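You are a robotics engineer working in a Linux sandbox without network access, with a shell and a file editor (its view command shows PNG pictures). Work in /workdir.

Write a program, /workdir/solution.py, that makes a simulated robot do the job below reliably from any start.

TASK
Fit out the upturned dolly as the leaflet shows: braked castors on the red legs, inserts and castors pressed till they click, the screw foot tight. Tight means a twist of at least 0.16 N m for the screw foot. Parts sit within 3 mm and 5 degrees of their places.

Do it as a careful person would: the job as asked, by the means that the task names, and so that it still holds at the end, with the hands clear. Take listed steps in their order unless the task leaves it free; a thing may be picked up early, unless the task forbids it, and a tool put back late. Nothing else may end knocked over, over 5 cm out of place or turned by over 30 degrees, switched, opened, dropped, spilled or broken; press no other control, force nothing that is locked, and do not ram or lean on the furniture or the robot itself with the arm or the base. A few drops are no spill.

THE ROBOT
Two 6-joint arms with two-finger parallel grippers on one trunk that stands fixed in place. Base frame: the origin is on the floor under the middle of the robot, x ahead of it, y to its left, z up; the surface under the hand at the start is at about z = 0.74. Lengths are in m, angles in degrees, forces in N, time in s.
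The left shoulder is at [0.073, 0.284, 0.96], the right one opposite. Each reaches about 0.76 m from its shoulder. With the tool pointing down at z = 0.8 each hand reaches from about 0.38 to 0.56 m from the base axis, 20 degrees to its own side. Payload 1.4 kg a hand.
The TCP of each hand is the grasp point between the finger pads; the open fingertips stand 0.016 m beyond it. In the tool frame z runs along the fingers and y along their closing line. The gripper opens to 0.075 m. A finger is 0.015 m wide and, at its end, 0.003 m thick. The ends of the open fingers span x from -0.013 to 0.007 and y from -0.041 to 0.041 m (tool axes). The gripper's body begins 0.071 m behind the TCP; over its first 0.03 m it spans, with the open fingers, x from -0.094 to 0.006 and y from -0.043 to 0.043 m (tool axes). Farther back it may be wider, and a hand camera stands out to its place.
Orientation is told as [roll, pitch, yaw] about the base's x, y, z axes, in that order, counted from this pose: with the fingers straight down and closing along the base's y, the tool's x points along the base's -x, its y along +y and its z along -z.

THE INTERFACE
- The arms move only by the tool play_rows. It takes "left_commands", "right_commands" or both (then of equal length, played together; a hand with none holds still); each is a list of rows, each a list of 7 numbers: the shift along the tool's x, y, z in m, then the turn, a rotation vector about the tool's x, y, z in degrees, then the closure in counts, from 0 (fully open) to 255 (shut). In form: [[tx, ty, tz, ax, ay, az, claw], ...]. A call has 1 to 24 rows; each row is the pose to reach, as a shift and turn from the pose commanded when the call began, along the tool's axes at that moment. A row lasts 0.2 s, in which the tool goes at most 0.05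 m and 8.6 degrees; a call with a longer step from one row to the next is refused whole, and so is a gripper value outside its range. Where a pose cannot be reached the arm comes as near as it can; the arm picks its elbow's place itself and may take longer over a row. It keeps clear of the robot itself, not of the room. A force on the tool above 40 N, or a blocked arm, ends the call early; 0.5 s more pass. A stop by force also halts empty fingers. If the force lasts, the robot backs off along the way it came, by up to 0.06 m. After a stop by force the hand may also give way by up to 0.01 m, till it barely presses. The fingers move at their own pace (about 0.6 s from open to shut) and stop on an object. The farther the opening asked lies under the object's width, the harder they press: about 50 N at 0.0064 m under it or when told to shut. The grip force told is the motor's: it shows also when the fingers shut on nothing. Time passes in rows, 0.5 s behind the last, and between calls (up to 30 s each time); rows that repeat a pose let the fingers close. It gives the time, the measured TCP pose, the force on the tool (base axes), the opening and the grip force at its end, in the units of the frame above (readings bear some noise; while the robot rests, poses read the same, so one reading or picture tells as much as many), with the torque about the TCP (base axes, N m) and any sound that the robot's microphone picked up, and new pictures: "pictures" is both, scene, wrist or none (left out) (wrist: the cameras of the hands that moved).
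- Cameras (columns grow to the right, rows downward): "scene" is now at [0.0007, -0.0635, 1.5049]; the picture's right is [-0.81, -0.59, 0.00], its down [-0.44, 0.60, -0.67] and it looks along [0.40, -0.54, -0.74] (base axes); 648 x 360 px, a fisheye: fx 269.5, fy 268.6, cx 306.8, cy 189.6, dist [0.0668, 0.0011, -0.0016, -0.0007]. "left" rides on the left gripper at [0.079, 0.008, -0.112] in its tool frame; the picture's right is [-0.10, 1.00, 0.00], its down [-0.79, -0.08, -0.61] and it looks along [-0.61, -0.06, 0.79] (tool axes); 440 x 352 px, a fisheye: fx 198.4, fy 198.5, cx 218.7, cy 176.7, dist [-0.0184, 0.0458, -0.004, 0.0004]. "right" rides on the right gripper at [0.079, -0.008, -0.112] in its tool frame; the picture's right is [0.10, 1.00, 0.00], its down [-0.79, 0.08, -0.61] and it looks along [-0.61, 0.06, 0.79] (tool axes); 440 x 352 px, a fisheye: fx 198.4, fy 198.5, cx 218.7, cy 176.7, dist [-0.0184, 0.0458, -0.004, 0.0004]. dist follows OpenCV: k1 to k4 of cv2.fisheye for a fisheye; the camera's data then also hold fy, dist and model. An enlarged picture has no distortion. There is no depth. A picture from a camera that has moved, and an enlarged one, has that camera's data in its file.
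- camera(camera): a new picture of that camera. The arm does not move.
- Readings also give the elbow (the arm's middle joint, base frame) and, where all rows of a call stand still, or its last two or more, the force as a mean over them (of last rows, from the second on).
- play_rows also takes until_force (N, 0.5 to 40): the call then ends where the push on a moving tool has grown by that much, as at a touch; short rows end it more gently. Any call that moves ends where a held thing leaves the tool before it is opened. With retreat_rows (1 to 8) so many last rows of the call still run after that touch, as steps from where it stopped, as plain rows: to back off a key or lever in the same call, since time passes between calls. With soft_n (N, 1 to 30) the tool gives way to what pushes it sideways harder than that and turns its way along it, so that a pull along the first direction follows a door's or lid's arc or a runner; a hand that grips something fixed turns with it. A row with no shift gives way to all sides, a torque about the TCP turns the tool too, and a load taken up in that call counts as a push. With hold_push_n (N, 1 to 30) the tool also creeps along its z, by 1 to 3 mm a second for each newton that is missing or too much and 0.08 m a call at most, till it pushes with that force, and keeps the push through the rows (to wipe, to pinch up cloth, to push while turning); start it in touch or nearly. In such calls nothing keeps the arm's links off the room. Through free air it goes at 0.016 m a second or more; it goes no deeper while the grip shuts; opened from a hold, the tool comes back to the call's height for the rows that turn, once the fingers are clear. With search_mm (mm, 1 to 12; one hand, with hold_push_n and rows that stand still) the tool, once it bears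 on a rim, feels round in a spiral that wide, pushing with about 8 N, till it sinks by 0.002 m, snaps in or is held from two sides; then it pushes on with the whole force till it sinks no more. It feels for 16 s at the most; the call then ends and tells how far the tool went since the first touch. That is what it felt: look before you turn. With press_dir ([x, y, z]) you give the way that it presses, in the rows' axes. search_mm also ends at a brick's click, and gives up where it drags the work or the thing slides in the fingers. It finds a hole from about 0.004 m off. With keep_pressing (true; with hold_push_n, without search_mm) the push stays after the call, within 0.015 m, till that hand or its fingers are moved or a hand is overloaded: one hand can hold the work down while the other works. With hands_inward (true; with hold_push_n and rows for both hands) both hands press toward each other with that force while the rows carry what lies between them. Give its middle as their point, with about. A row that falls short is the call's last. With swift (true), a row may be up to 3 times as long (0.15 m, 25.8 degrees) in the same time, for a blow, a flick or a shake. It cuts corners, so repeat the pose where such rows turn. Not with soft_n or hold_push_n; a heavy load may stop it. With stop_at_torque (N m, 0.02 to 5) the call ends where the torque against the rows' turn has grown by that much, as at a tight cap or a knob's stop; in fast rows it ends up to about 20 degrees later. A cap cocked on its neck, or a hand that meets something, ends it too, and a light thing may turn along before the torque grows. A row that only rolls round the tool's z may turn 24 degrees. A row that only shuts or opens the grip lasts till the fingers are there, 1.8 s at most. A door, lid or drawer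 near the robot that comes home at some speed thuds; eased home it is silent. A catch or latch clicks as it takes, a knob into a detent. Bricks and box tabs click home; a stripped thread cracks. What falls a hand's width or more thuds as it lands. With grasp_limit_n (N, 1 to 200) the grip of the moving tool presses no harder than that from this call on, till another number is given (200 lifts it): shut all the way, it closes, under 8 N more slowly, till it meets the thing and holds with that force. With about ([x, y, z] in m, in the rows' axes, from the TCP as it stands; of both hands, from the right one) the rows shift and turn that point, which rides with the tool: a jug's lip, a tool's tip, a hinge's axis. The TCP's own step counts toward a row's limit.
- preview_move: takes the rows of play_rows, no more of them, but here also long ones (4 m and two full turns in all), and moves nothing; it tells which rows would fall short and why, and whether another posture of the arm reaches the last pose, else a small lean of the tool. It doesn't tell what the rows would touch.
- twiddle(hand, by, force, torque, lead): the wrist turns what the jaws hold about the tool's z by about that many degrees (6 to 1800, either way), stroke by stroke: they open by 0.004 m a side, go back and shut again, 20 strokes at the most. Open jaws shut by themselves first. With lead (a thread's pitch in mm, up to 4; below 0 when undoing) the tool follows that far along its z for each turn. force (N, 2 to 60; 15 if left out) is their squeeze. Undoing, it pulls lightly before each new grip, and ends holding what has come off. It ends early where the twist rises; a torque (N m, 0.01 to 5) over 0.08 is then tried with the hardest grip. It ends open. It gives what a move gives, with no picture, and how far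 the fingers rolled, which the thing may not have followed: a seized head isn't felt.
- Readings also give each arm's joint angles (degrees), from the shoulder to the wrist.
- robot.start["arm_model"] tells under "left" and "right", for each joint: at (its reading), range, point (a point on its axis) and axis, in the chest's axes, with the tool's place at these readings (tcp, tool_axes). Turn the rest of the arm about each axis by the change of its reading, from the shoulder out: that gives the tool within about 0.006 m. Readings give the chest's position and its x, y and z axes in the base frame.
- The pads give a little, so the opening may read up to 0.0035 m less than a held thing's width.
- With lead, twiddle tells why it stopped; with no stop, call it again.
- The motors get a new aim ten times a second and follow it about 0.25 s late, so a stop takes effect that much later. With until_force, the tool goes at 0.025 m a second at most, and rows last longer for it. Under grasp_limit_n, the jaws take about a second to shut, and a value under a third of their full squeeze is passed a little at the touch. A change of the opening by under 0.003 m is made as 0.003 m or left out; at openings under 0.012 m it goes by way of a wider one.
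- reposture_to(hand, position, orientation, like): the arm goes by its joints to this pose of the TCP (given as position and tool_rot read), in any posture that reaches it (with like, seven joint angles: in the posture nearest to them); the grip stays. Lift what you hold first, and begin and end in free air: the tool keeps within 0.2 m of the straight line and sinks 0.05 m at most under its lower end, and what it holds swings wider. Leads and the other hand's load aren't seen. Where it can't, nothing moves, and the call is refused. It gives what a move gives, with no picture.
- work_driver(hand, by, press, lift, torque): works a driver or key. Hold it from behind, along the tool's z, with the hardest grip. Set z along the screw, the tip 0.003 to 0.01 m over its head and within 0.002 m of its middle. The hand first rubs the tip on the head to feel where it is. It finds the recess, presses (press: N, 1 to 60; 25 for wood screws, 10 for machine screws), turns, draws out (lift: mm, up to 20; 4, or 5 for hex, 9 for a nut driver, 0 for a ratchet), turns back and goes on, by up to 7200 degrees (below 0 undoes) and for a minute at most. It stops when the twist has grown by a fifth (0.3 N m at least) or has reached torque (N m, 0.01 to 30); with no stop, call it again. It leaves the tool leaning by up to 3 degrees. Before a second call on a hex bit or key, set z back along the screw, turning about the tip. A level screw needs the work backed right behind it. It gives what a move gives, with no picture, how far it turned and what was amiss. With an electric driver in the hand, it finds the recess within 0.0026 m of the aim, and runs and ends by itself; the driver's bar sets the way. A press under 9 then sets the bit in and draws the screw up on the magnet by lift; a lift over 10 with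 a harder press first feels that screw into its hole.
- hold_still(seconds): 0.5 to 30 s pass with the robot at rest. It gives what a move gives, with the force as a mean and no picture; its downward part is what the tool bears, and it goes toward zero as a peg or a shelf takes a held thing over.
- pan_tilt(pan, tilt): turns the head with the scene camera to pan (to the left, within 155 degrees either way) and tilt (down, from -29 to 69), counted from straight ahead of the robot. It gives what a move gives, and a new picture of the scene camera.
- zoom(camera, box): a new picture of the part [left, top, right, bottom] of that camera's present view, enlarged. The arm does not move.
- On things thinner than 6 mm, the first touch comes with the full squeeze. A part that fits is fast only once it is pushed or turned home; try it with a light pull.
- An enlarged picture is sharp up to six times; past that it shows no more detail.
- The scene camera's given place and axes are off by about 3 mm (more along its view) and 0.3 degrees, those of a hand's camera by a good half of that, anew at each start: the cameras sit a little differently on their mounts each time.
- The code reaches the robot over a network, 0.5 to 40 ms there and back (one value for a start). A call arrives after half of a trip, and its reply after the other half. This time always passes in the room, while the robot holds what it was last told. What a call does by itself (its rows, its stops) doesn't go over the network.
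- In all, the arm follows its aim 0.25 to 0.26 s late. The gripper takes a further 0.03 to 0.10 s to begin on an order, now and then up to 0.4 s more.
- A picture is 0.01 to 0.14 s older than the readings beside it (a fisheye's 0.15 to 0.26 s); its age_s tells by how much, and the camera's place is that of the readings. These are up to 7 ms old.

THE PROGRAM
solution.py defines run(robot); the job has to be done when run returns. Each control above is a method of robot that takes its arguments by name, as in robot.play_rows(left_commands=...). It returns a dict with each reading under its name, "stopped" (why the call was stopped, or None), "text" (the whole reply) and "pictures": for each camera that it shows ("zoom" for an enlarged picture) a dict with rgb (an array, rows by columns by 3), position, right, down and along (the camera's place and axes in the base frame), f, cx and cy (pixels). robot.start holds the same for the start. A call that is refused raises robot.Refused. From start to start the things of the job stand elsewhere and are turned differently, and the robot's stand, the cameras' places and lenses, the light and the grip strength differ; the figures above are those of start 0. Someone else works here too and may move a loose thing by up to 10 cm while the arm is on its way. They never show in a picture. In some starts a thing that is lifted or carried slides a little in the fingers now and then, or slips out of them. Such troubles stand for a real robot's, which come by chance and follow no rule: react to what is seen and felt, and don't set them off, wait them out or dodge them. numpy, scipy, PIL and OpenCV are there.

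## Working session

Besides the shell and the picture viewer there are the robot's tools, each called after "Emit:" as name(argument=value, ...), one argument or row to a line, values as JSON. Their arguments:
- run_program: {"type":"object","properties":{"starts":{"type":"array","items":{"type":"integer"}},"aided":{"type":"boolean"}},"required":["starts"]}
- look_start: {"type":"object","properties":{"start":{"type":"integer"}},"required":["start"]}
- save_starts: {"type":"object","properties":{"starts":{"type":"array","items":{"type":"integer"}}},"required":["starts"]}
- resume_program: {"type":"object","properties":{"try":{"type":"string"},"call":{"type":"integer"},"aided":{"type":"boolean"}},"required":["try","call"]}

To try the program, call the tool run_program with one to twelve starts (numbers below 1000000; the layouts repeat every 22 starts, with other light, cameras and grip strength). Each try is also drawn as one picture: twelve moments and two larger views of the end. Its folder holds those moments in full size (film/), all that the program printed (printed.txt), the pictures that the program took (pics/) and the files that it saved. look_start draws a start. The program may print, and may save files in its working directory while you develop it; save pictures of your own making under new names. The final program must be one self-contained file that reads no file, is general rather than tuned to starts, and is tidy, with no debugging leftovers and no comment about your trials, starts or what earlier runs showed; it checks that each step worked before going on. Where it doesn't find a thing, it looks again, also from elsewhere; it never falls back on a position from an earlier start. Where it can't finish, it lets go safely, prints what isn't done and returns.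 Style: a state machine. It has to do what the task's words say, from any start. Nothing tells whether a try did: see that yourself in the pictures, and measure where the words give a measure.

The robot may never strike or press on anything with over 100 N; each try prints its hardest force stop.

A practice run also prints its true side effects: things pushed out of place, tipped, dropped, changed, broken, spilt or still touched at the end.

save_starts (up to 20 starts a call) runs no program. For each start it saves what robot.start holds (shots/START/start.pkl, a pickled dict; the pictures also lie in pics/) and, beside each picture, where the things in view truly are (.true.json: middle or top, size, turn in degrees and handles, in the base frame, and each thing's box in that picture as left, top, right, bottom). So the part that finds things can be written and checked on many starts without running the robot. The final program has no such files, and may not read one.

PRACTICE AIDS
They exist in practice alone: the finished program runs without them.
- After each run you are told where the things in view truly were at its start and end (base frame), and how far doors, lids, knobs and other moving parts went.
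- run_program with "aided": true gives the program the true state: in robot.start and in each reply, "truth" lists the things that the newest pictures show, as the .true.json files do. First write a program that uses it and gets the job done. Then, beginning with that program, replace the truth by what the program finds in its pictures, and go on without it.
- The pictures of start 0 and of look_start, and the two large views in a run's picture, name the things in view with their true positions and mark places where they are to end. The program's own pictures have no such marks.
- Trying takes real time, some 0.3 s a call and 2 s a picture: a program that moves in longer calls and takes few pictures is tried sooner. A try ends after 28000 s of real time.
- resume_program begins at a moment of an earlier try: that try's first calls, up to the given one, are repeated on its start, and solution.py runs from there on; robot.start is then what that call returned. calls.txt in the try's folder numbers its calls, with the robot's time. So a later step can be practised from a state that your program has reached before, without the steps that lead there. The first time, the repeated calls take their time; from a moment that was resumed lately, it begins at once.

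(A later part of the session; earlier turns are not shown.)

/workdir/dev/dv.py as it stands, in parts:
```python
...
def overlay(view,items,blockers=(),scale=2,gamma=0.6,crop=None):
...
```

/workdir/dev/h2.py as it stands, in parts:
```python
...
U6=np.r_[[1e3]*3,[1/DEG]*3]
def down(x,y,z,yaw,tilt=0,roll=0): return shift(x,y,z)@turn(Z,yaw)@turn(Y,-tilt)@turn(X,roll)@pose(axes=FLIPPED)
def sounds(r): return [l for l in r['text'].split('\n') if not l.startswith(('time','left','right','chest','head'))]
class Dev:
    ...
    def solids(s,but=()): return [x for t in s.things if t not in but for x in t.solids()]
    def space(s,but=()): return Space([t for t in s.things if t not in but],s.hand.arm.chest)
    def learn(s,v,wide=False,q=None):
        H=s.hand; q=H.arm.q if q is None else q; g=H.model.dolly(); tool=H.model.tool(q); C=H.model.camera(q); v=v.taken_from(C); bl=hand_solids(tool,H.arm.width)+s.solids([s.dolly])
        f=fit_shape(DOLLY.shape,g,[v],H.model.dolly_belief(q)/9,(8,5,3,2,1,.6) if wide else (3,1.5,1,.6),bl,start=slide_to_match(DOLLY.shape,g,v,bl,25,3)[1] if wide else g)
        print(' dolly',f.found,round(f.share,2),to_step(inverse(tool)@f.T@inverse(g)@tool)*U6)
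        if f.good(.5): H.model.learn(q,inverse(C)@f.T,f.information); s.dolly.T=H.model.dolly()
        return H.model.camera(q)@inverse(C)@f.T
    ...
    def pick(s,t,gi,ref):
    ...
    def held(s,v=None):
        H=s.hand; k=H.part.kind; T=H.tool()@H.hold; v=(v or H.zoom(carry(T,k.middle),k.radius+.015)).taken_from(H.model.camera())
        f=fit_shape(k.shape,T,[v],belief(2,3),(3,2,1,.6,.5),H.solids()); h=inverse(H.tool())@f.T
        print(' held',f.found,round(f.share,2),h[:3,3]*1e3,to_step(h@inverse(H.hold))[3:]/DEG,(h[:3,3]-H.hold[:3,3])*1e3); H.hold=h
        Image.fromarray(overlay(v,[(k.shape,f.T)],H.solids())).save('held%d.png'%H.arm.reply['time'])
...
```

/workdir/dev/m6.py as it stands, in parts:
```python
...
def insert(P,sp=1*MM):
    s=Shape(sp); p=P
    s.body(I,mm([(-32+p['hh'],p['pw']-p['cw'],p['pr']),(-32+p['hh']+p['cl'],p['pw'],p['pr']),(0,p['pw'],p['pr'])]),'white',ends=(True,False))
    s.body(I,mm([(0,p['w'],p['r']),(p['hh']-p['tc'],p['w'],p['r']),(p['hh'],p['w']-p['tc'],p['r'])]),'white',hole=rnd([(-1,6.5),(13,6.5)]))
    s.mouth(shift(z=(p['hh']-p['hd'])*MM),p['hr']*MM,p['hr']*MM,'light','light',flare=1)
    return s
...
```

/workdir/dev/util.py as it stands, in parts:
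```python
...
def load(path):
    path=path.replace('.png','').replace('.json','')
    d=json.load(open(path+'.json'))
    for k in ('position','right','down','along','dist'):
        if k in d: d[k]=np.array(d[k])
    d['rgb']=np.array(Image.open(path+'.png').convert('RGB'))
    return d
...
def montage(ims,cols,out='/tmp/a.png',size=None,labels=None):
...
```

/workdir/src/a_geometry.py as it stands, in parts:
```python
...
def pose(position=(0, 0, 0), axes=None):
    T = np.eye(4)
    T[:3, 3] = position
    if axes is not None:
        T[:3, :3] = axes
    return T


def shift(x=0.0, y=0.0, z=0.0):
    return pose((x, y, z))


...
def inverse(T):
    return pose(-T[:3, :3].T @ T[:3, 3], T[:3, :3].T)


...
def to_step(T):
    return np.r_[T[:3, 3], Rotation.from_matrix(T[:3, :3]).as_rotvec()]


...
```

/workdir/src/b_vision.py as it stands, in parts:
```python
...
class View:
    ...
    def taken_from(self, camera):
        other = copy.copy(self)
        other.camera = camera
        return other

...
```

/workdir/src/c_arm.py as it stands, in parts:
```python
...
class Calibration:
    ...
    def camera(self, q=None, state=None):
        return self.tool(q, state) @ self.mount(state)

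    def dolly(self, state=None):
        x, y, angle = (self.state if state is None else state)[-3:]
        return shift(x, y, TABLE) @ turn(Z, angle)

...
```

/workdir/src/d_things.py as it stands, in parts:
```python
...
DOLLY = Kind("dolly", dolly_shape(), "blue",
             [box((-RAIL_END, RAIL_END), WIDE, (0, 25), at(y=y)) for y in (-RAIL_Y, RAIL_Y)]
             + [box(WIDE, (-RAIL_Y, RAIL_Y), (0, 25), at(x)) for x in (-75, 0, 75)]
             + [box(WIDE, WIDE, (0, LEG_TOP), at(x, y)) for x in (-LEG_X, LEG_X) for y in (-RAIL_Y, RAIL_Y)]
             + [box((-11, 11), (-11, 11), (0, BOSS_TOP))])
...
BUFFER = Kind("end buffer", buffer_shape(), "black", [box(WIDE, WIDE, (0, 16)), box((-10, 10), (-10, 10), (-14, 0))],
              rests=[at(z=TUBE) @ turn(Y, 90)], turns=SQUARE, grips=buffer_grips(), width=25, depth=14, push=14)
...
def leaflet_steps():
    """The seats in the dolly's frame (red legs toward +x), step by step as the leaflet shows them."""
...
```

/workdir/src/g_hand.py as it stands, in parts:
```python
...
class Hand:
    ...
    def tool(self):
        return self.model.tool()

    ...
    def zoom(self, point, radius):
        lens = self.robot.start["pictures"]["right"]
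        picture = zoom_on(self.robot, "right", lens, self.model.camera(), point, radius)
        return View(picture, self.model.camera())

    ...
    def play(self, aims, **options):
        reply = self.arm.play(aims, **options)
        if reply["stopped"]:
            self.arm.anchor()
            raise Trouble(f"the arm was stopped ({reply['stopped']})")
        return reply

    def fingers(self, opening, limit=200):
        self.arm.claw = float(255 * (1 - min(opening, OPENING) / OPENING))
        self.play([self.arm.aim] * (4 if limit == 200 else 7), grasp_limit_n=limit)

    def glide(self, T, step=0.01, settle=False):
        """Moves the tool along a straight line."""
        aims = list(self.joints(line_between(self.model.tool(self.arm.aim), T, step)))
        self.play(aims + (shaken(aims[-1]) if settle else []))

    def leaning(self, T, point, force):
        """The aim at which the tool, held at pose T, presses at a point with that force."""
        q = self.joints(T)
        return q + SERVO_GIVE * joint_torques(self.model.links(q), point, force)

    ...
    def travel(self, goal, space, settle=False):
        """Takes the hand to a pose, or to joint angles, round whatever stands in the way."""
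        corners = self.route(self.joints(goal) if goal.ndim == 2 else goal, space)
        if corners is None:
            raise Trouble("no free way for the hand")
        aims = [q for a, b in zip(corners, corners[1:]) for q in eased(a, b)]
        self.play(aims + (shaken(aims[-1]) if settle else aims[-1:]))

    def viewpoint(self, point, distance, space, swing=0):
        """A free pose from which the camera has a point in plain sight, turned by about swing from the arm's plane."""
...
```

```bash
cd /workdir; cat dev/h2.py dev/t11.py dev/build.sh dev/lay.py dev/dv.py dev/util.py dev/n10.py; ls runs; ls runs/019_start1 runs/019_start1/*
```

```text
import pickle,time
np.set_printoptions(precision=2, suppress=True, linewidth=170)
U6=np.r_[[1e3]*3,[1/DEG]*3]
def down(x,y,z,yaw,tilt=0,roll=0): return shift(x,y,z)@turn(Z,yaw)@turn(Y,-tilt)@turn(X,roll)@pose(axes=FLIPPED)
def sounds(r): return [l for l in r['text'].split('\n') if not l.startswith(('time','left','right','chest','head'))]
class Dev:
    def __init__(s,robot):
        s.robot=robot; s.hand=H=Hand(robot); s.things=[]
        L=Arm(robot,'left'); L.anchor(); L.play(eased(L.aim,joint_angles(inverse(L.base)@down(.3,.38,.97,0))))
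        H.arm.anchor()
        p=robot.pan_tilt(pan=-42,tilt=58)['pictures']['scene']; V=[View(p)]+[View(zoom_on(robot,'scene',p,camera_pose(p),np.array([.42,y,.76]),.27)) for y in(-.68,-.38,-.06)]
        for k,i,n in ((DOLLY,2,1),(LEAFLET,0,1),(RACK,3,1)): s.things+=search(k,V[i],s.solids(),n)
        s.dolly=s.things[0]; s.things+=search_rack(s.things[2],V[3],s.solids())
        for k,i,n in ((RING,3,4),): s.things+=search(k,V[i],s.solids(),n)
        print('found',''.join(t.kind.name[0] for t in s.things))
        H.model.put_dolly(s.dolly.T)
        Vs=[]
        for a in ((0,-30,190,90,0),(-30,0,170,10,5),(70,30,160,100,20),(40,0,170,170,0,8),(-20,30,150,60,10,-10)):
            H.travel(s.dolly.T@down(a[0]*MM,a[1]*MM,a[2]*MM,*a[3:]),s.space())
            Vs.append((H.arm.q,H.zoom(carry(H.tool(),(0.02,0,.06)),.15)))
        m=H.arm.mount; H.find_fingers([v for q,v in Vs]); print('mount',to_step(inverse(m)@H.arm.mount)*U6)
        for n,(q,v) in enumerate(Vs): s.learn(v,n<2,q)
        p=np.array([.37,-.67,.75]); H.travel(H.viewpoint(p,.2,s.space()),s.space()); v=H.zoom(p,.27)
        for k in (INSERT,BUFFER): s.things+=search(k,v,s.solids()+H.solids(),4)

    def solids(s,but=()): return [x for t in s.things if t not in but for x in t.solids()]
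    def space(s,but=()): return Space([t for t in s.things if t not in but],s.hand.arm.chest)
    def learn(s,v,wide=False,q=None):
        H=s.hand; q=H.arm.q if q is None else q; g=H.model.dolly(); tool=H.model.tool(q); C=H.model.camera(q); v=v.taken_from(C); bl=hand_solids(tool,H.arm.width)+s.solids([s.dolly])
        f=fit_shape(DOLLY.shape,g,[v],H.model.dolly_belief(q)/9,(8,5,3,2,1,.6) if wide else (3,1.5,1,.6),bl,start=slide_to_match(DOLLY.shape,g,v,bl,25,3)[1] if wide else g)
        print(' dolly',f.found,round(f.share,2),to_step(inverse(tool)@f.T@inverse(g)@tool)*U6)
        if f.good(.5): H.model.learn(q,inverse(C)@f.T,f.information); s.dolly.T=H.model.dolly()
        return H.model.camera(q)@inverse(C)@f.T
    def look(s,t,reach=22):
        H=s.hand; v=H.zoom(t.middle(),.06); bl=H.solids()+s.solids([t])
        f=locate(t.kind,poses_about(t.kind,t.middle()) or [t.T],v,bl,reach); print(' look',t.kind.name,f.share,(carry(f.T,t.kind.middle)-t.middle())*1e3); t.T=f.T
    def pick(s,t,gi,ref):
        H=s.hand; k=t.kind
        def G():
            c=[t.T@r@k.grips[gi] for r in k.turns]; return min(c,key=lambda T:apart(T,ref)[1])
        H.travel(G()@shift(z=-.05),s.space()); H.fingers(k.width+.014); s.look(t); T=G()
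        H.glide(T@shift(z=-.03)); H.glide(T,settle=True); print(' at',to_step(inverse(T)@H.tool())*U6)
        H.fingers(0,k.squeeze); print(' width',H.arm.width,H.arm.reply['right_finger_force'],to_step(inverse(T)@H.tool())*U6)
        H.part=t; H.hold=inverse(H.tool())@t.T; H.hold[1,3]=0 if k not in(PLAIN,BRAKED) else H.hold[1,3]; s.things.remove(t)
        H.glide(shift(z=.045)@T); s.held()
    def held(s,v=None):
        H=s.hand; k=H.part.kind; T=H.tool()@H.hold; v=(v or H.zoom(carry(T,k.middle),k.radius+.015)).taken_from(H.model.camera())
        f=fit_shape(k.shape,T,[v],belief(2,3),(3,2,1,.6,.5),H.solids()); h=inverse(H.tool())@f.T
        print(' held',f.found,round(f.share,2),h[:3,3]*1e3,to_step(h@inverse(H.hold))[3:]/DEG,(h[:3,3]-H.hold[:3,3])*1e3); H.hold=h
        Image.fromarray(overlay(v,[(k.shape,f.T)],H.solids())).save('held%d.png'%H.arm.reply['time'])
from PIL import Image
exec('def overlay'+open('/workdir/dev/dv.py').read().split('def overlay')[1].split('from scipy')[0])

def run(robot):
    D=Dev(robot); H=D.hand
    b=min((t for t in D.things if t.kind is BUFFER and t.T[1,2]<-.5),key=lambda t:abs(t.T[0,3]-.33))
    D.pick(b,4,down(0,0,0,-90))
    seat=leaflet_steps()[0][2].T
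    def target(Dl): return min((Dl@seat@r@inverse(H.hold) for r in BUFFER.turns),key=lambda T:T[2,2])
    out=(D.dolly.T@seat)[:3,2]; T=target(D.dolly.T)
    H.travel(pose(out*.025+Z*.03)@T,D.space()); H.glide(pose(out*.019+Z*.001)@T,settle=True)
    v=H.zoom(T[:3,3]-out*.03,.09); Dl=D.learn(v); D.held(v); T=target(Dl)
    H.glide(pose(out*.017+Z*.0005)@T,settle=True); e=lambda: to_step(inverse(Dl@seat)@H.tool()@inverse(T)@Dl@seat)*U6
    print('before',e())
    H.glide(pose(out*.002)@T,step=.003); print('in',e())
    for F in (2,4,6,8,10,13,16,20):
        r=H.arm.play([H.leaning(T,(Dl@seat)[:3,3],-out*F)]*2); print(F,e(),H.arm.force,r['stopped'],sounds(r))
        if e()[2]<-3 or r['stopped']: break
    H.arm.play(list(np.linspace(H.arm.aim,H.arm.q,4))); print('relaxed',e())
    v=H.zoom(T[:3,3]-out*.03,.09); D.learn(v,True); D.held(v)
    H.fingers(.035); H.part=None; H.glide(shift(z=.06)@H.tool()); D.learn(H.zoom(T[:3,3],.09),True)
    T=D.dolly.T@down(0,0,.048,0); H.travel(shift(z=.05)@T,D.space()); H.glide(T,settle=True); H.fingers(0); T=H.tool()
    for F in (4,8,12,16,20,25):
        r=H.arm.play([H.leaning(T,T[:3,3],-Y*F)]*2); d=(H.tool()[:3,3]-T[:3,3])*1e3; print('pull',F,d,H.arm.force,r['stopped'],sounds(r))
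        if d[1]<-12 or r['stopped']: break
    H.arm.play(list(np.linspace(H.arm.aim,H.arm.q,4))); H.fingers(.04); H.glide(shift(z=.08)@H.tool()); D.learn(H.zoom(T[:3,3],.15),True)
#!/bin/sh
cd /workdir; cat src/[a-y]_*.py > solution.py; for f in "$@"; do cat dev/$f >> solution.py; done; python -m py_compile solution.py && wc -l solution.py
from dv import *
def layout(st):
    seen=[]
    for f in sorted(glob.glob(f'/workdir/shots/{st}/pics/*.true.json')):
        d=json.load(open(f))
        for t in (d if isinstance(d,list) else d['things']):
            if not any(t['centre']==u['centre'] for u in seen): seen.append(t)
    D=Thing(DOLLY,shift(.37,-.39,.74)@turn(Z,-90)); L=[D]
    for t in seen:
        T=pose(t['centre'])@turn(Z,t['yaw']); k={k.name:k for k in(BUFFER,RING,INSERT,PLAIN,BRAKED)}.get(t['name'])
        if k is None: continue
        if k is BUFFER: T=T@turn(Y,-90)
        L.append(Thing(k,T@pose(-k.middle)))
    C=[t for t in L if t.kind in(PLAIN,BRAKED)]; c=np.mean([t.T[:3,3] for t in C],0); a=heading(C[0].T)
    L.append(Thing(RACK,shift(c[0],c[1],.74)@turn(Z,a))); L.append(Thing(FOOT,shift(c[0],c[1],.77)))
    return L
if __name__=='__main__':
  for st in range(20):
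    L=layout(st); S=Space([t for t in L if t.kind is not DOLLY],shift(z=.96)); out=[]
    for seat in leaflet_steps()[0][:2]:
        G=BUFFER.grips; T=np.array([L[0].T@seat.T@s@g for g in G[:7] for s in BUFFER.turns]); T=T[T[:,2,2]<-.5]
        back=pose(L[0].T[:3,:3]@seat.T[:3,2]*.017)
        out.append(np.round(S.clearance(back@T,hand_balls(.025),floor=1)*1e3).astype(int))
        out.append(np.round(S.clearance((back@L[0].T@seat.T)[None],np.c_[BUFFER.corners,np.zeros(16)],floor=1)*1e3).astype(int))
    print(st,len(L),L[-2].T[:2,3],round(heading(L[-2].T)),*out)
import sys,glob,pickle,time
from util import *
for f in sorted(glob.glob('/workdir/src/[a-y]_*.py')):
    exec(compile(open(f).read(),f,'exec'),globals())
def overlay(view,items,blockers=(),scale=2,gamma=0.6,crop=None):
    im=(255*(view.rgb/255.)**gamma).astype(np.uint8)
    im=cv2.resize(im,None,fx=scale,fy=scale,interpolation=cv2.INTER_CUBIC)
    for shape,T in items:
        pts,pix,nrm,keys=shape.outline(T,view,blockers)
        if not len(pts): continue
        off,st=find_edges(view,pix,nrm,keys,3)
        for u,o,s in zip(pix,off,st):
            c=(0,255,0) if s>.3 and abs(o)<1 else (255,255,0) if s>.3 else (255,0,255)
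            cv2.circle(im,tuple(np.int32(((u+.5)*scale-.5)*16)),16,c,-1,cv2.LINE_AA,4)
    if crop: im=im[int(crop[1]*scale):int(crop[3]*scale),int(crop[0]*scale):int(crop[2]*scale)]
    return im
from scipy.spatial import cKDTree
def fit_dims(build,P,free,obs,reaches=(3,2,1.5,1,.7,.7),verbose=True,sig=5):
    """obs: list of dict(views,T,prior,blockers). Joint fit of dims and poses"""
    P=dict(P)
    for reach in reaches:
        s=build(P); alt=[build({**P,k:P[k]+0.05}) for k in free]
        H=np.eye(len(free))/sig**2; g=np.zeros(len(free)); n=0; ne=0
        for o in obs:
            f=fit_shape(s,o.get('T0',o['T']),o['views'],o['prior'],(reach,),o['blockers'],start=o['T']); o['T']=f.T; o['fit']=f
            Js=[];rs=[];ws=[]
            for v in o['views']:
                pts,pix,nrm,keys=s.outline(f.T,v,o['blockers'])
                if len(pts)<5: continue
                off,st,sl,sc=edge_system(s,f.T,v,o['blockers'],reach)
                cols=[]
                for a in alt:
                    p2,x2,n2,k2=a.outline(f.T,v,o['blockers'])
                    d,i=cKDTree(np.c_[p2,n2*.002]).query(np.c_[pts,nrm*.002])
                    c=dot(x2[i]-pix,nrm)/0.05; c[np.abs(c)>3*sc]=0; cols.append(c)
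                noise=np.hypot(.3,.12*sc); width=np.maximum(.4*reach*sc,2*noise)
                Js.append(np.c_[sl,np.array(cols).T]); rs.append(off); ws.append(st/(1+(off/width)**2)**2/(8*noise**2))
            if not Js: continue
            J=np.vstack(Js); r=np.concatenate(rs); w=np.concatenate(ws)
            A=J.T@(J*w[:,None]); b=J.T@(w*r); A[:6,:6]+=o['prior']; b[:6]+=o['prior']@to_step(inverse(f.T)@o.get('T0',f.T))
            K=np.linalg.solve(A[:6,:6],A[:6,6:]); H+=A[6:,6:]-A[6:,:6]@K; g+=b[6:]-K.T@b[:6]; n+=f.found; ne+=f.found/max(f.share,1e-6)
        d=np.linalg.solve(H,g)
        for k,x in zip(free,d): P[k]+=x
        if verbose: print(reach,'share %.2f'%(n/max(ne,1)),' '.join('%s=%.2f'%(k,P[k]) for k in free))
    print('sd',' '.join('%s=%.2f'%(k,x) for k,x in zip(free,np.sqrt(np.diag(np.linalg.inv(H))))))
    return P
def gripper0(T,w,grow=2*MM):
    out=[]
    for s in(-1,1):
        lv=[(16,-8,3),(-12,-34,8),(-60,-94,29),(-74,-94,29)]
        for a,b in ((0,2),(1,4)):
            out.append(Solid([(x*MM,s*(w/2+y*MM),z*MM) for z,x0,t in lv[a:b] for x in(x0,7.5) for y in(0,t)],grow=grow).moved(T))
    out.append(Solid(np.array(list(itertools.product((-94,7),(-48,48),(-98,-60))))*MM,grow=grow).moved(T))
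    out.append(Solid(prism([(-.22,.031,.031),(-.09,.031,.031)])+(-.044,0,0),grow=grow).moved(T))
    return out
def readT(r,side='right'):
    return pose(r[side+'_position'],Rotation.from_euler('xyz',r[side+'_tool_rot'],degrees=True).as_matrix()@np.diag([-1.,1,-1]))
import json, numpy as np, cv2
from PIL import Image
from scipy.spatial.transform import Rotation as Rot
np.set_printoptions(precision=4, suppress=True, linewidth=170)
def load(path):
    path=path.replace('.png','').replace('.json','')
    d=json.load(open(path+'.json'))
    for k in ('position','right','down','along','dist'):
        if k in d: d[k]=np.array(d[k])
    d['rgb']=np.array(Image.open(path+'.png').convert('RGB'))
    return d
def camR(p): 
    R=np.stack([p['right'],p['down'],p['along']],1); u,s,v=np.linalg.svd(R); return u@v
def ray(p,uv):
    uv=np.atleast_2d(np.array(uv,float))
    x=(uv[:,0]-p['cx'])/p['f']; y=(uv[:,1]-p['cy'])/p.get('fy',p['f'])
    if 'dist' in p:
        td=np.hypot(x,y); th=td.copy(); k=p['dist']
        for _ in range(10):
            t2=th*th; th=td/(1+t2*(k[0]+t2*(k[1]+t2*(k[2]+t2*k[3]))))
        s=np.sin(th)/np.maximum(td,1e-9); d=np.stack([x*s,y*s,np.cos(th)],1)
    else:
        d=np.stack([x,y,np.ones_like(x)],1); d/=np.linalg.norm(d,axis=1,keepdims=True)
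    return d@camR(p).T
def onz(p,uv,z):
    d=ray(p,uv); return p['position']+d*((z-p['position'][2])/d[:,2])[:,None]
def proj(p,X):
    c=(np.atleast_2d(X)-p['position'])@camR(p)
    if 'dist' in p:
        r=np.hypot(c[:,0],c[:,1]); th=np.arctan2(r,c[:,2]); k=p['dist']; t2=th*th
        s=th*(1+t2*(k[0]+t2*(k[1]+t2*(k[2]+t2*k[3]))))/np.maximum(r,1e-9)
    else: s=1/c[:,2]
    return np.stack([p['cx']+p['f']*c[:,0]*s,p['cy']+p.get('fy',p['f'])*c[:,1]*s],1)
def montage(ims,cols,out='/tmp/a.png',size=None,labels=None):
    ims=[np.array(Image.open(i).convert('RGB')) if isinstance(i,str) else i for i in ims]
    if size: ims=[cv2.resize(i,(size,int(i.shape[0]*size/i.shape[1])),interpolation=cv2.INTER_AREA if size<i.shape[1] else cv2.INTER_CUBIC) for i in ims]
    h=max(i.shape[0] for i in ims); w=max(i.shape[1] for i in ims); rows=(len(ims)+cols-1)//cols
    W=np.zeros((rows*h,cols*w,3),np.uint8)
    for k,i in enumerate(ims):
        i=i.copy()
        if labels: cv2.putText(i,str(labels[k]),(4,16),0,0.5,(255,255,0),1,cv2.LINE_AA)
        W[(k//cols)*h:(k//cols)*h+i.shape[0],(k%cols)*w:(k%cols)*w+i.shape[1]]=i
    Image.fromarray(W).save(out)
def plot(series,out='/tmp/a.png',cols=3,size=400):
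    """series: list of (title,[(x,y,colour),...],(x0,x1,y0,y1))"""
    ims=[]
    for title,sets,(x0,x1,y0,y1) in series:
        im=np.full((size,size,3),255,np.uint8); f=lambda x,y:(int((x-x0)/(x1-x0)*size),int((y1-y)/(y1-y0)*size))
        sx=10**np.floor(np.log10((x1-x0)/2.5)); sy=10**np.floor(np.log10((y1-y0)/2.5))
        for g in np.arange(np.ceil(x0/sx),x1/sx)*sx: cv2.line(im,f(g,y0),f(g,y1),(0,0,0) if abs(g)<1e-9 else (220,220,220))
        for g in np.arange(np.ceil(y0/sy),y1/sy)*sy: cv2.line(im,f(x0,g),f(x1,g),(0,0,0) if abs(g)<1e-9 else (220,220,220))
        for xs,ys,c in sets:
            for x,y in zip(xs,ys):
                if np.isfinite(x+y): cv2.circle(im,f(x,y),2,c,-1)
        cv2.putText(im,f'{title} grid {sx:g},{sy:g}',(4,14),0,.45,(0,0,0),1,cv2.LINE_AA); cv2.rectangle(im,(0,0),(size-1,size-1),(0,0,0)); ims.append(im)
    montage(ims,cols,out)
from lay import *
class Rb: start=pickle.load(open('/workdir/shots/1/start.pkl','rb'))
H=Hand(Rb)
for st in range(20):
    L=layout(st); o=[]
    for t in L:
        k=t.kind
        if k in(DOLLY,RACK): continue
        S=Space([x for x in L if x is not t],H.arm.chest); T=t.T@k.grips; ok=T[:,2,2]<-.5
        ok&=np.min([H.room(P) for P in (T,T@shift(z=-.04),shift(z=.035)@T)],0)>2
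        c=np.minimum(*[S.clearance(P[ok],hand_balls(k.width+.012),floor=.03) for P in(T,T@shift(z=-.03))])
        good=k.tilts[ok][c>.002]
        if len(good)==0 or good.min()>=30: o.append('%s r=%.2f %s %s'%(k.name[-6:],np.hypot(t.T[0,3]-.06,t.T[1,3]+.3),sorted(set(good.tolist())),'' if len(good) else np.round(c*1e3)))
    print(st,' | '.join(o))
002_start1
003_start1
004_start1
005_start1
006_start1
006_start3
006_start8
007_start1
008_start1
009_start1
010_start1
011_start2
011_start3
012_start2
013_start1
013_start7
014_start7
014_start9
015_start1
016_start0
016_start1
016_start10
016_start11
016_start2
016_start3
016_start4
016_start5
016_start6
016_start7
016_start8
016_start9
017_start1
018_start1
019_start1
runs/019_start1/calls.txt
runs/019_start1/film.png
runs/019_start1/held51.png
runs/019_start1/held60.png
runs/019_start1/held69.png
runs/019_start1/printed.txt
runs/019_start1/solution.py

runs/019_start1:
calls.txt
film
film.png
held51.png
held60.png
held69.png
pics
printed.txt
solution.py

runs/019_start1/film:
00_0s.png
01_4s.png
02_22s.png
03_31s.png
04_38s.png
05_43s.png
06_57s.png
07_63s.png
08_69s.png
09_77s.png
10_89s.png
11_89s.png

runs/019_start1/pics:
000_left.json
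000_left.png
000_right.json
000_right.png
000_scene.json
000_scene.png
004_scene.json
004_scene.png
005_zoom.json
005_zoom.png
006_zoom.json
006_zoom.png
007_zoom.json
007_zoom.png
010_zoom.json
010_zoom.png
012_zoom.json
012_zoom.png
016_zoom.json
016_zoom.png
018_zoom.json
018_zoom.png
022_zoom.json
022_zoom.png
025_zoom.json
025_zoom.png
029_zoom.json
029_zoom.png
035_zoom.json
035_zoom.png
040_zoom.json
040_zoom.png
049_zoom.json
049_zoom.png
052_zoom.json
052_zoom.png
065_zoom.json
065_zoom.png
```

View /workdir/start0/pics/000_scene.png

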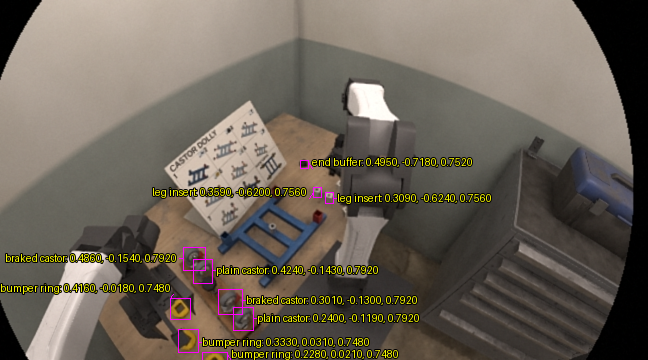

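View /workdir/runs/019_start1/film.png

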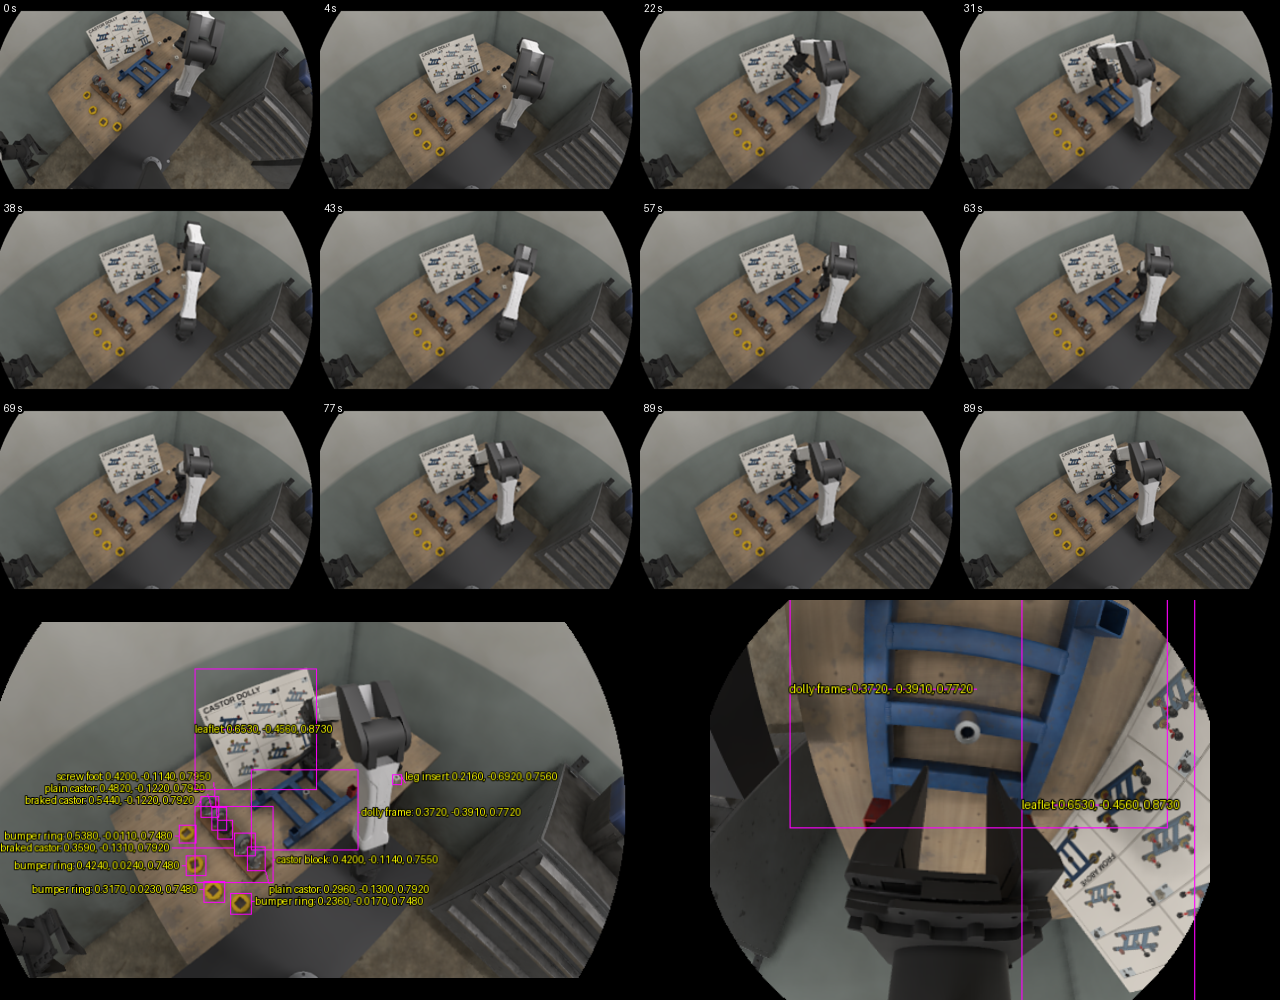

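```bash
cd /workdir; cat runs/019_start1/printed.txt; tail -20 runs/019_start1/calls.txt | cut -c1-200; python - <<'E'
import json,glob
d=json.load(open(sorted(glob.glob('/workdir/shots/1/pics/*.true.json'))[-1]))
print(json.dumps(d)[:1500])
E
```

```text
found dlrbpsbpbbbb
mount [ 0.77 -0.92  0.86  0.06 -0.06  0.08]
 dolly 660 0.74 [ 5.12  2.82  4.8  -0.56  1.65  1.02]
 dolly 649 0.77 [ 0.93  1.78 -0.58  0.23  0.07  0.2 ]
 dolly 570 0.83 [ 1.45 -1.29 -0.41 -0.04  0.15  0.05]
 dolly 568 0.7 [ 0.5   0.01 -0.43 -0.31  0.02 -0.09]
 dolly 612 0.76 [ 0.62  0.28  0.18 -0.1  -0.03 -0.01]
 look end buffer 0.9078947368421053 [-0.25 -0.64  3.04]
 at [ 0.33 -0.54  0.13  0.21 -0.06  0.03]
 width 0.0211 59.5 [-0.15 -0.42 -0.97  0.48 -0.26 -0.06]
 held 80 0.67 [12.74 -0.24  8.68] [ 0.72 -1.9  -0.01] [-1.08 -0.24 -1.56]
 dolly 195 0.9 [-2.37  1.26 -0.05 -0.13 -0.19 -0.02]
 held 81 0.72 [12.75  0.85 12.79] [-3.99  5.38 -4.84] [0.01 1.09 4.1 ]
before [ 1.93 -1.05 16.74  0.16  0.22 -0.09]
in [ 1.4  -0.18 15.39  0.99 -2.3   0.28]
2 [ 2.33 -3.82  7.92  0.92 -1.09 -0.74] [-2.4 -4.3 -1.9] None []
4 [ 3.57 -6.68 -2.07  0.27  0.53 -1.21] [-0.7 -4.4 -1.4] None []
6 [ 3.9  -7.5  -5.74  0.24  1.24 -1.33] [ 0.3 -6.3 -2.3] None []
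relaxed [ 3.09 -7.58 -2.04  0.52  0.44 -1.31]
 dolly 55 0.47 [11.   -5.39 -4.04 -0.24 -0.36 -0.06]
 held 8 0.07 [13.63  1.31 13.47] [-0.13  0.17 -0.15] [0.88 0.46 0.68]
 dolly 69 0.78 [12.71 -6.88 -3.36 -0.02  0.4   0.16]
pull 4 [-0.33 -2.32  0.17] [3.6 2.4 0. ] None []
pull 8 [-0.41 -4.01 -0.19] [-4.6  8.3  0.6] None []
pull 12 [  0.82 -12.79   0.13] [-1.3  7.4  0. ] None []
 dolly 530 0.85 [-2.6   1.6  -1.35  0.61  0.03  2.33]
34 63.2 s play_rows
35 64.9 s play_rows
36 65.8 s play_rows
37 66.8 s play_rows
38 67.7 s play_rows
39 69.0 s play_rows
40 69.0 s zoom
41 71.3 s play_rows
42 73.2 s play_rows
43 73.2 s zoom
44 76.7 s play_rows
45 79.4 s play_rows
46 80.9 s play_rows
47 81.8 s play_rows
48 82.7 s play_rows
49 83.6 s play_rows
50 84.9 s play_rows
51 86.5 s play_rows
52 88.8 s play_rows
53 88.8 s zoom
{"time_s": 0.0, "things": [{"name": "end buffer", "centre": [0.246, -0.753, 0.752], "size": [0.03, 0.025, 0.025], "yaw": -110.0, "tilt": 0, "foot_top_z": [0.74, 0.765]}, {"name": "bumper ring", "centre": [0.236, -0.017, 0.748], "size": [0.056, 0.056, 0.016], "yaw": -85.0, "tilt": 0, "foot_top_z": [0.74, 0.756], "box": [227, 225, 248, 245]}, {"name": "end buffer", "centre": [0.301, -0.751, 0.752], "size": [0.03, 0.025, 0.025], "yaw": 83.0, "tilt": 0, "foot_top_z": [0.74, 0.765]}, {"name": "bumper ring", "centre": [0.317, 0.023, 0.748], "size": [0.056, 0.056, 0.016], "yaw": -83.0, "tilt": 0, "foot_top_z": [0.74, 0.756], "box": [200, 215, 220, 235]}, {"name": "end buffer", "centre": [0.469, -0.767, 0.752], "size": [0.03, 0.025, 0.025], "yaw": -92.0, "tilt": 0, "foot_top_z": [0.74, 0.765], "box": [339, 51, 348, 60]}, {"name": "bumper ring", "centre": [0.424, 0.024, 0.748], "size": [0.056, 0.056, 0.016], "yaw": -108.0, "tilt": 0, "foot_top_z": [0.74, 0.756], "box": [179, 192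, 198, 210]}, {"name": "end buffer", "centre": [0.475, -0.719, 0.752], "size": [0.03, 0.025, 0.025], "yaw": 83.0, "tilt": 0, "foot_top_z": [0.74, 0.765], "box": [330, 55, 340, 65]}, {"name": "bumper ring", "centre": [0.538, -0.011, 0.748], "size": [0.056, 0.056, 0.016], "yaw": -83.0, "tilt": 0, "foot_top_z": [0.74, 0.756], "box": [168, 162, 185, 180]}, {"name": "leg insert", "centre": [0.216, -0.692, 0.756], "size": [0.025, 0.025, 0.032], "yaw": -112.0, "tilt": 0, "foot_top_z": [0.74, 0.772]}, {"name": "plain c
```

```bash
cd /workdir; cat > dev/t12.py <<'E'

def run(robot):
    D=Dev(robot); H=D.hand
    BUFFER.squeeze=20
    b=min((t for t in D.things if t.kind is BUFFER and t.T[1,2]<-.5),key=lambda t:abs(t.T[0,3]-.33))
    D.pick(b,4,down(0,0,0,-90))
    seat=leaflet_steps()[0][2].T
    def target(Dl): return min((Dl@seat@r@inverse(H.hold) for r in BUFFER.turns),key=lambda T:T[2,2])
    out=(D.dolly.T@seat)[:3,2]; T=target(D.dolly.T)
    H.travel(pose(out*.025+Z*.03)@T,D.space()); D.held(); T=target(D.dolly.T); H.glide(pose(out*.021+Z*.003)@T,settle=True)
    v=H.zoom(T[:3,3]-out*.03,.09); Dl=D.learn(v); T=target(Dl)
    Image.fromarray(overlay(v.taken_from(H.model.camera()),[(DOLLY.shape,Dl),(BUFFER.shape,H.tool()@H.hold)],H.solids())).save('v1.png')
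    H.glide(pose(out*.017+Z*.0003)@T,settle=True); e=lambda: to_step(inverse(Dl)@H.tool()@H.hold@inverse(inverse(Dl)@T@H.hold))*U6
    e=lambda: np.r_[(inverse(Dl)@H.tool()@H.hold)[:3,3]-seat[:3,3],to_step(inverse(T)@H.tool())[3:]]*U6
    print('before',e())
    H.glide(pose(out*.009)@T,step=.002); print('in',e(),H.arm.force)
    H.glide(T,step=.002); print('in',e(),H.arm.force)
    for F in (2,4,6,8,10,13,16,20):
        r=H.arm.play([H.leaning(T,(Dl@seat)[:3,3],-out*F)]*2); print(F,e(),H.arm.force,r['stopped'],sounds(r))
        if e()[0]<-3 or r['stopped']: break
    H.arm.play(list(np.linspace(H.arm.aim,H.arm.q,4))); print('relaxed',e())
    v=H.zoom(T[:3,3]-out*.03,.09); D.learn(v,True)
    H.fingers(.035); H.part=None; H.glide(shift(z=.06)@H.tool()); D.learn(H.zoom(T[:3,3],.09),True)
    p=(D.dolly.T@seat)[:3,3]; H.travel(H.viewpoint(p,.1,D.space(),0),D.space()); H.zoom(p,.05)
E
dev/build.sh h2.py t12.py
```

```text
1219 solution.py
```

Emit:
run_program(
  starts=[1],
)

```text
start 1: the program ran to its end; ended at 79 s after 47 calls; force stops 0; side effects: none; picture: runs/020_start1/film.png
truly, at the start (base frame, m): end buffer middle [0.246, -0.753, 0.752], turned -110.0 degrees; bumper ring middle [0.236, -0.017, 0.748], turned -85.0 degrees; end buffer middle [0.301, -0.751, 0.752], turned 83.0 degrees; bumper ring middle [0.317, 0.023, 0.748], turned -83.0 degrees; end buffer middle [0.469, -0.767, 0.752], turned -92.0 degrees; bumper ring middle [0.424, 0.024, 0.748], turned -108.0 degrees; end buffer middle [0.475, -0.719, 0.752], turned 83.0 degrees; bumper ring middle [0.538, -0.011, 0.748], turned -83.0 degrees; leg insert middle [0.216, -0.692, 0.756], turned -112.0 degrees; plain castor middle [0.296, -0.13, 0.792], turned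 -87.0 degrees; leg insert middle [0.294, -0.626, 0.756], turned -125.0 degrees; plain castor middle [0.482, -0.122, 0.792], turned -87.0 degrees; leg insert middle [0.477, -0.652, 0.756], turned -99.0 degrees; braked castor middle [0.359, -0.131, 0.792], turned -87.0 degrees; leg insert middle [0.378, -0.71, 0.756], turned -59.0 degrees; braked castor middle [0.544, -0.122, 0.792], turned -87.0 degrees
truly, at the end (base frame, m): end buffer middle [0.246, -0.753, 0.752], turned -110.0 degrees; bumper ring middle [0.236, -0.017, 0.748], turned -85.0 degrees; end buffer middle [0.28, -0.551, 0.752], turned 90.0 degrees; bumper ring middle [0.317, 0.023, 0.748], turned -83.0 degrees; bumper ring middle [0.424, 0.024, 0.748], turned -108.0 degrees; end buffer middle [0.475, -0.719, 0.752], turned 83.0 degrees; bumper ring middle [0.538, -0.011, 0.748], turned -83.0 degrees; leg insert middle [0.216, -0.692, 0.756], turned -112.0 degrees; plain castor middle [0.296, -0.13, 0.792], turned -87.0 degrees; leg insert middle [0.294, -0.626, 0.756], turned -125.0 degrees; plain castor middle [0.482, -0.122, 0.792], turned -87.0 degrees; leg insert middle [0.477, -0.652, 0.756], turned -99.0 degrees; braked castor middle [0.359, -0.131, 0.792], turned -87.0 degrees; leg insert middle [0.378, -0.71, 0.756], turned -59.0 degrees; braked castor middle [0.544, -0.122, 0.792], turned -87.0 degrees; screw foot middle [0.42, -0.114, 0.795], turned -177.0 degrees
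found dlrbpsbpbbbb
mount [ 0.75 -0.88  0.85  0.07 -0.05  0.08]
 dolly 657 0.73 [ 5.65  2.59  4.69 -0.6   1.69  1.08]
 dolly 654 0.77 [ 1.49  2.29 -0.51  0.15 -0.    0.07]
 dolly 573 0.83 [ 1.75 -1.86 -0.46 -0.03  0.02  0.09]
 dolly 589 0.72 [ 0.12  0.   -0.58 -0.3   0.06 -0.09]
 dolly 615 0.79 [ 0.47  0.3   0.05 -0.11 -0.11 -0.08]
 look end buffer 0.9205298013245033 [-0.6  -0.72  2.98]
 at [ 0.48  0.22 -0.24 -0.09 -0.38  0.03]
 width 0.0224 16.6 [ 0.9   0.73  0.79 -0.16  0.02  0.12]
 held 89 0.74 [12.53 -0.65  7.81] [ 0.41 -0.73  0.42] [-0.19 -0.65 -0.73]
 held 88 0.73 [12.39 -0.56  8.01] [ 0.06 -0.7  -0.09] [-0.14  0.09  0.2 ]
 dolly 192 0.88 [-3.09  1.27 -0.5  -0.2  -0.18  0.01]
before [17.01 -0.25  0.19 -0.08  0.05  0.13]
in [13.43  0.09 -0.07 -0.3  -0.75  0.31] [ 0.7 -2.  -0.2]
in [ 4.33 -0.05  0.11 -0.25 -0.56  0.22] [ 1.5 -4.1 -0.2]
2 [ 0.27 -0.19 -0.21 -0.1  -0.06  0.14] [ 0.6 -4.2 -0.9] None []
4 [-2.2  -0.81 -0.34  0.18  0.44  0.14] [-0.5 -1.6 -1.3] None []
6 [-3.02 -1.12 -0.41  0.28  0.64  0.14] [-1.9 -2.2  0.2] None []
relaxed [ 0.88 -1.03 -0.03  0.12 -0.16  0.52]
 dolly 131 0.9 [-0.15  0.04 -0.47 -0.01 -0.28 -0.06]
 dolly 106 0.95 [ 0.62  0.48 -0.29  0.06 -0.09 -0.06]
```

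```bash
cd /workdir; rm -f /tmp/a.png; python - <<'E'
import sys; sys.path.insert(0,'dev')
from util import *
import glob
p=sorted(glob.glob('runs/020_start1/pics/*zoom.png'))
ims=[np.array(Image.open(x).convert('RGB')) for x in p[-3:]]
ims=[(255*(i/255.)**.6).astype(np.uint8) for i in ims]
montage(['runs/020_start1/v1.png']+ims,2,size=560)
E
```

```text
(no output)
```

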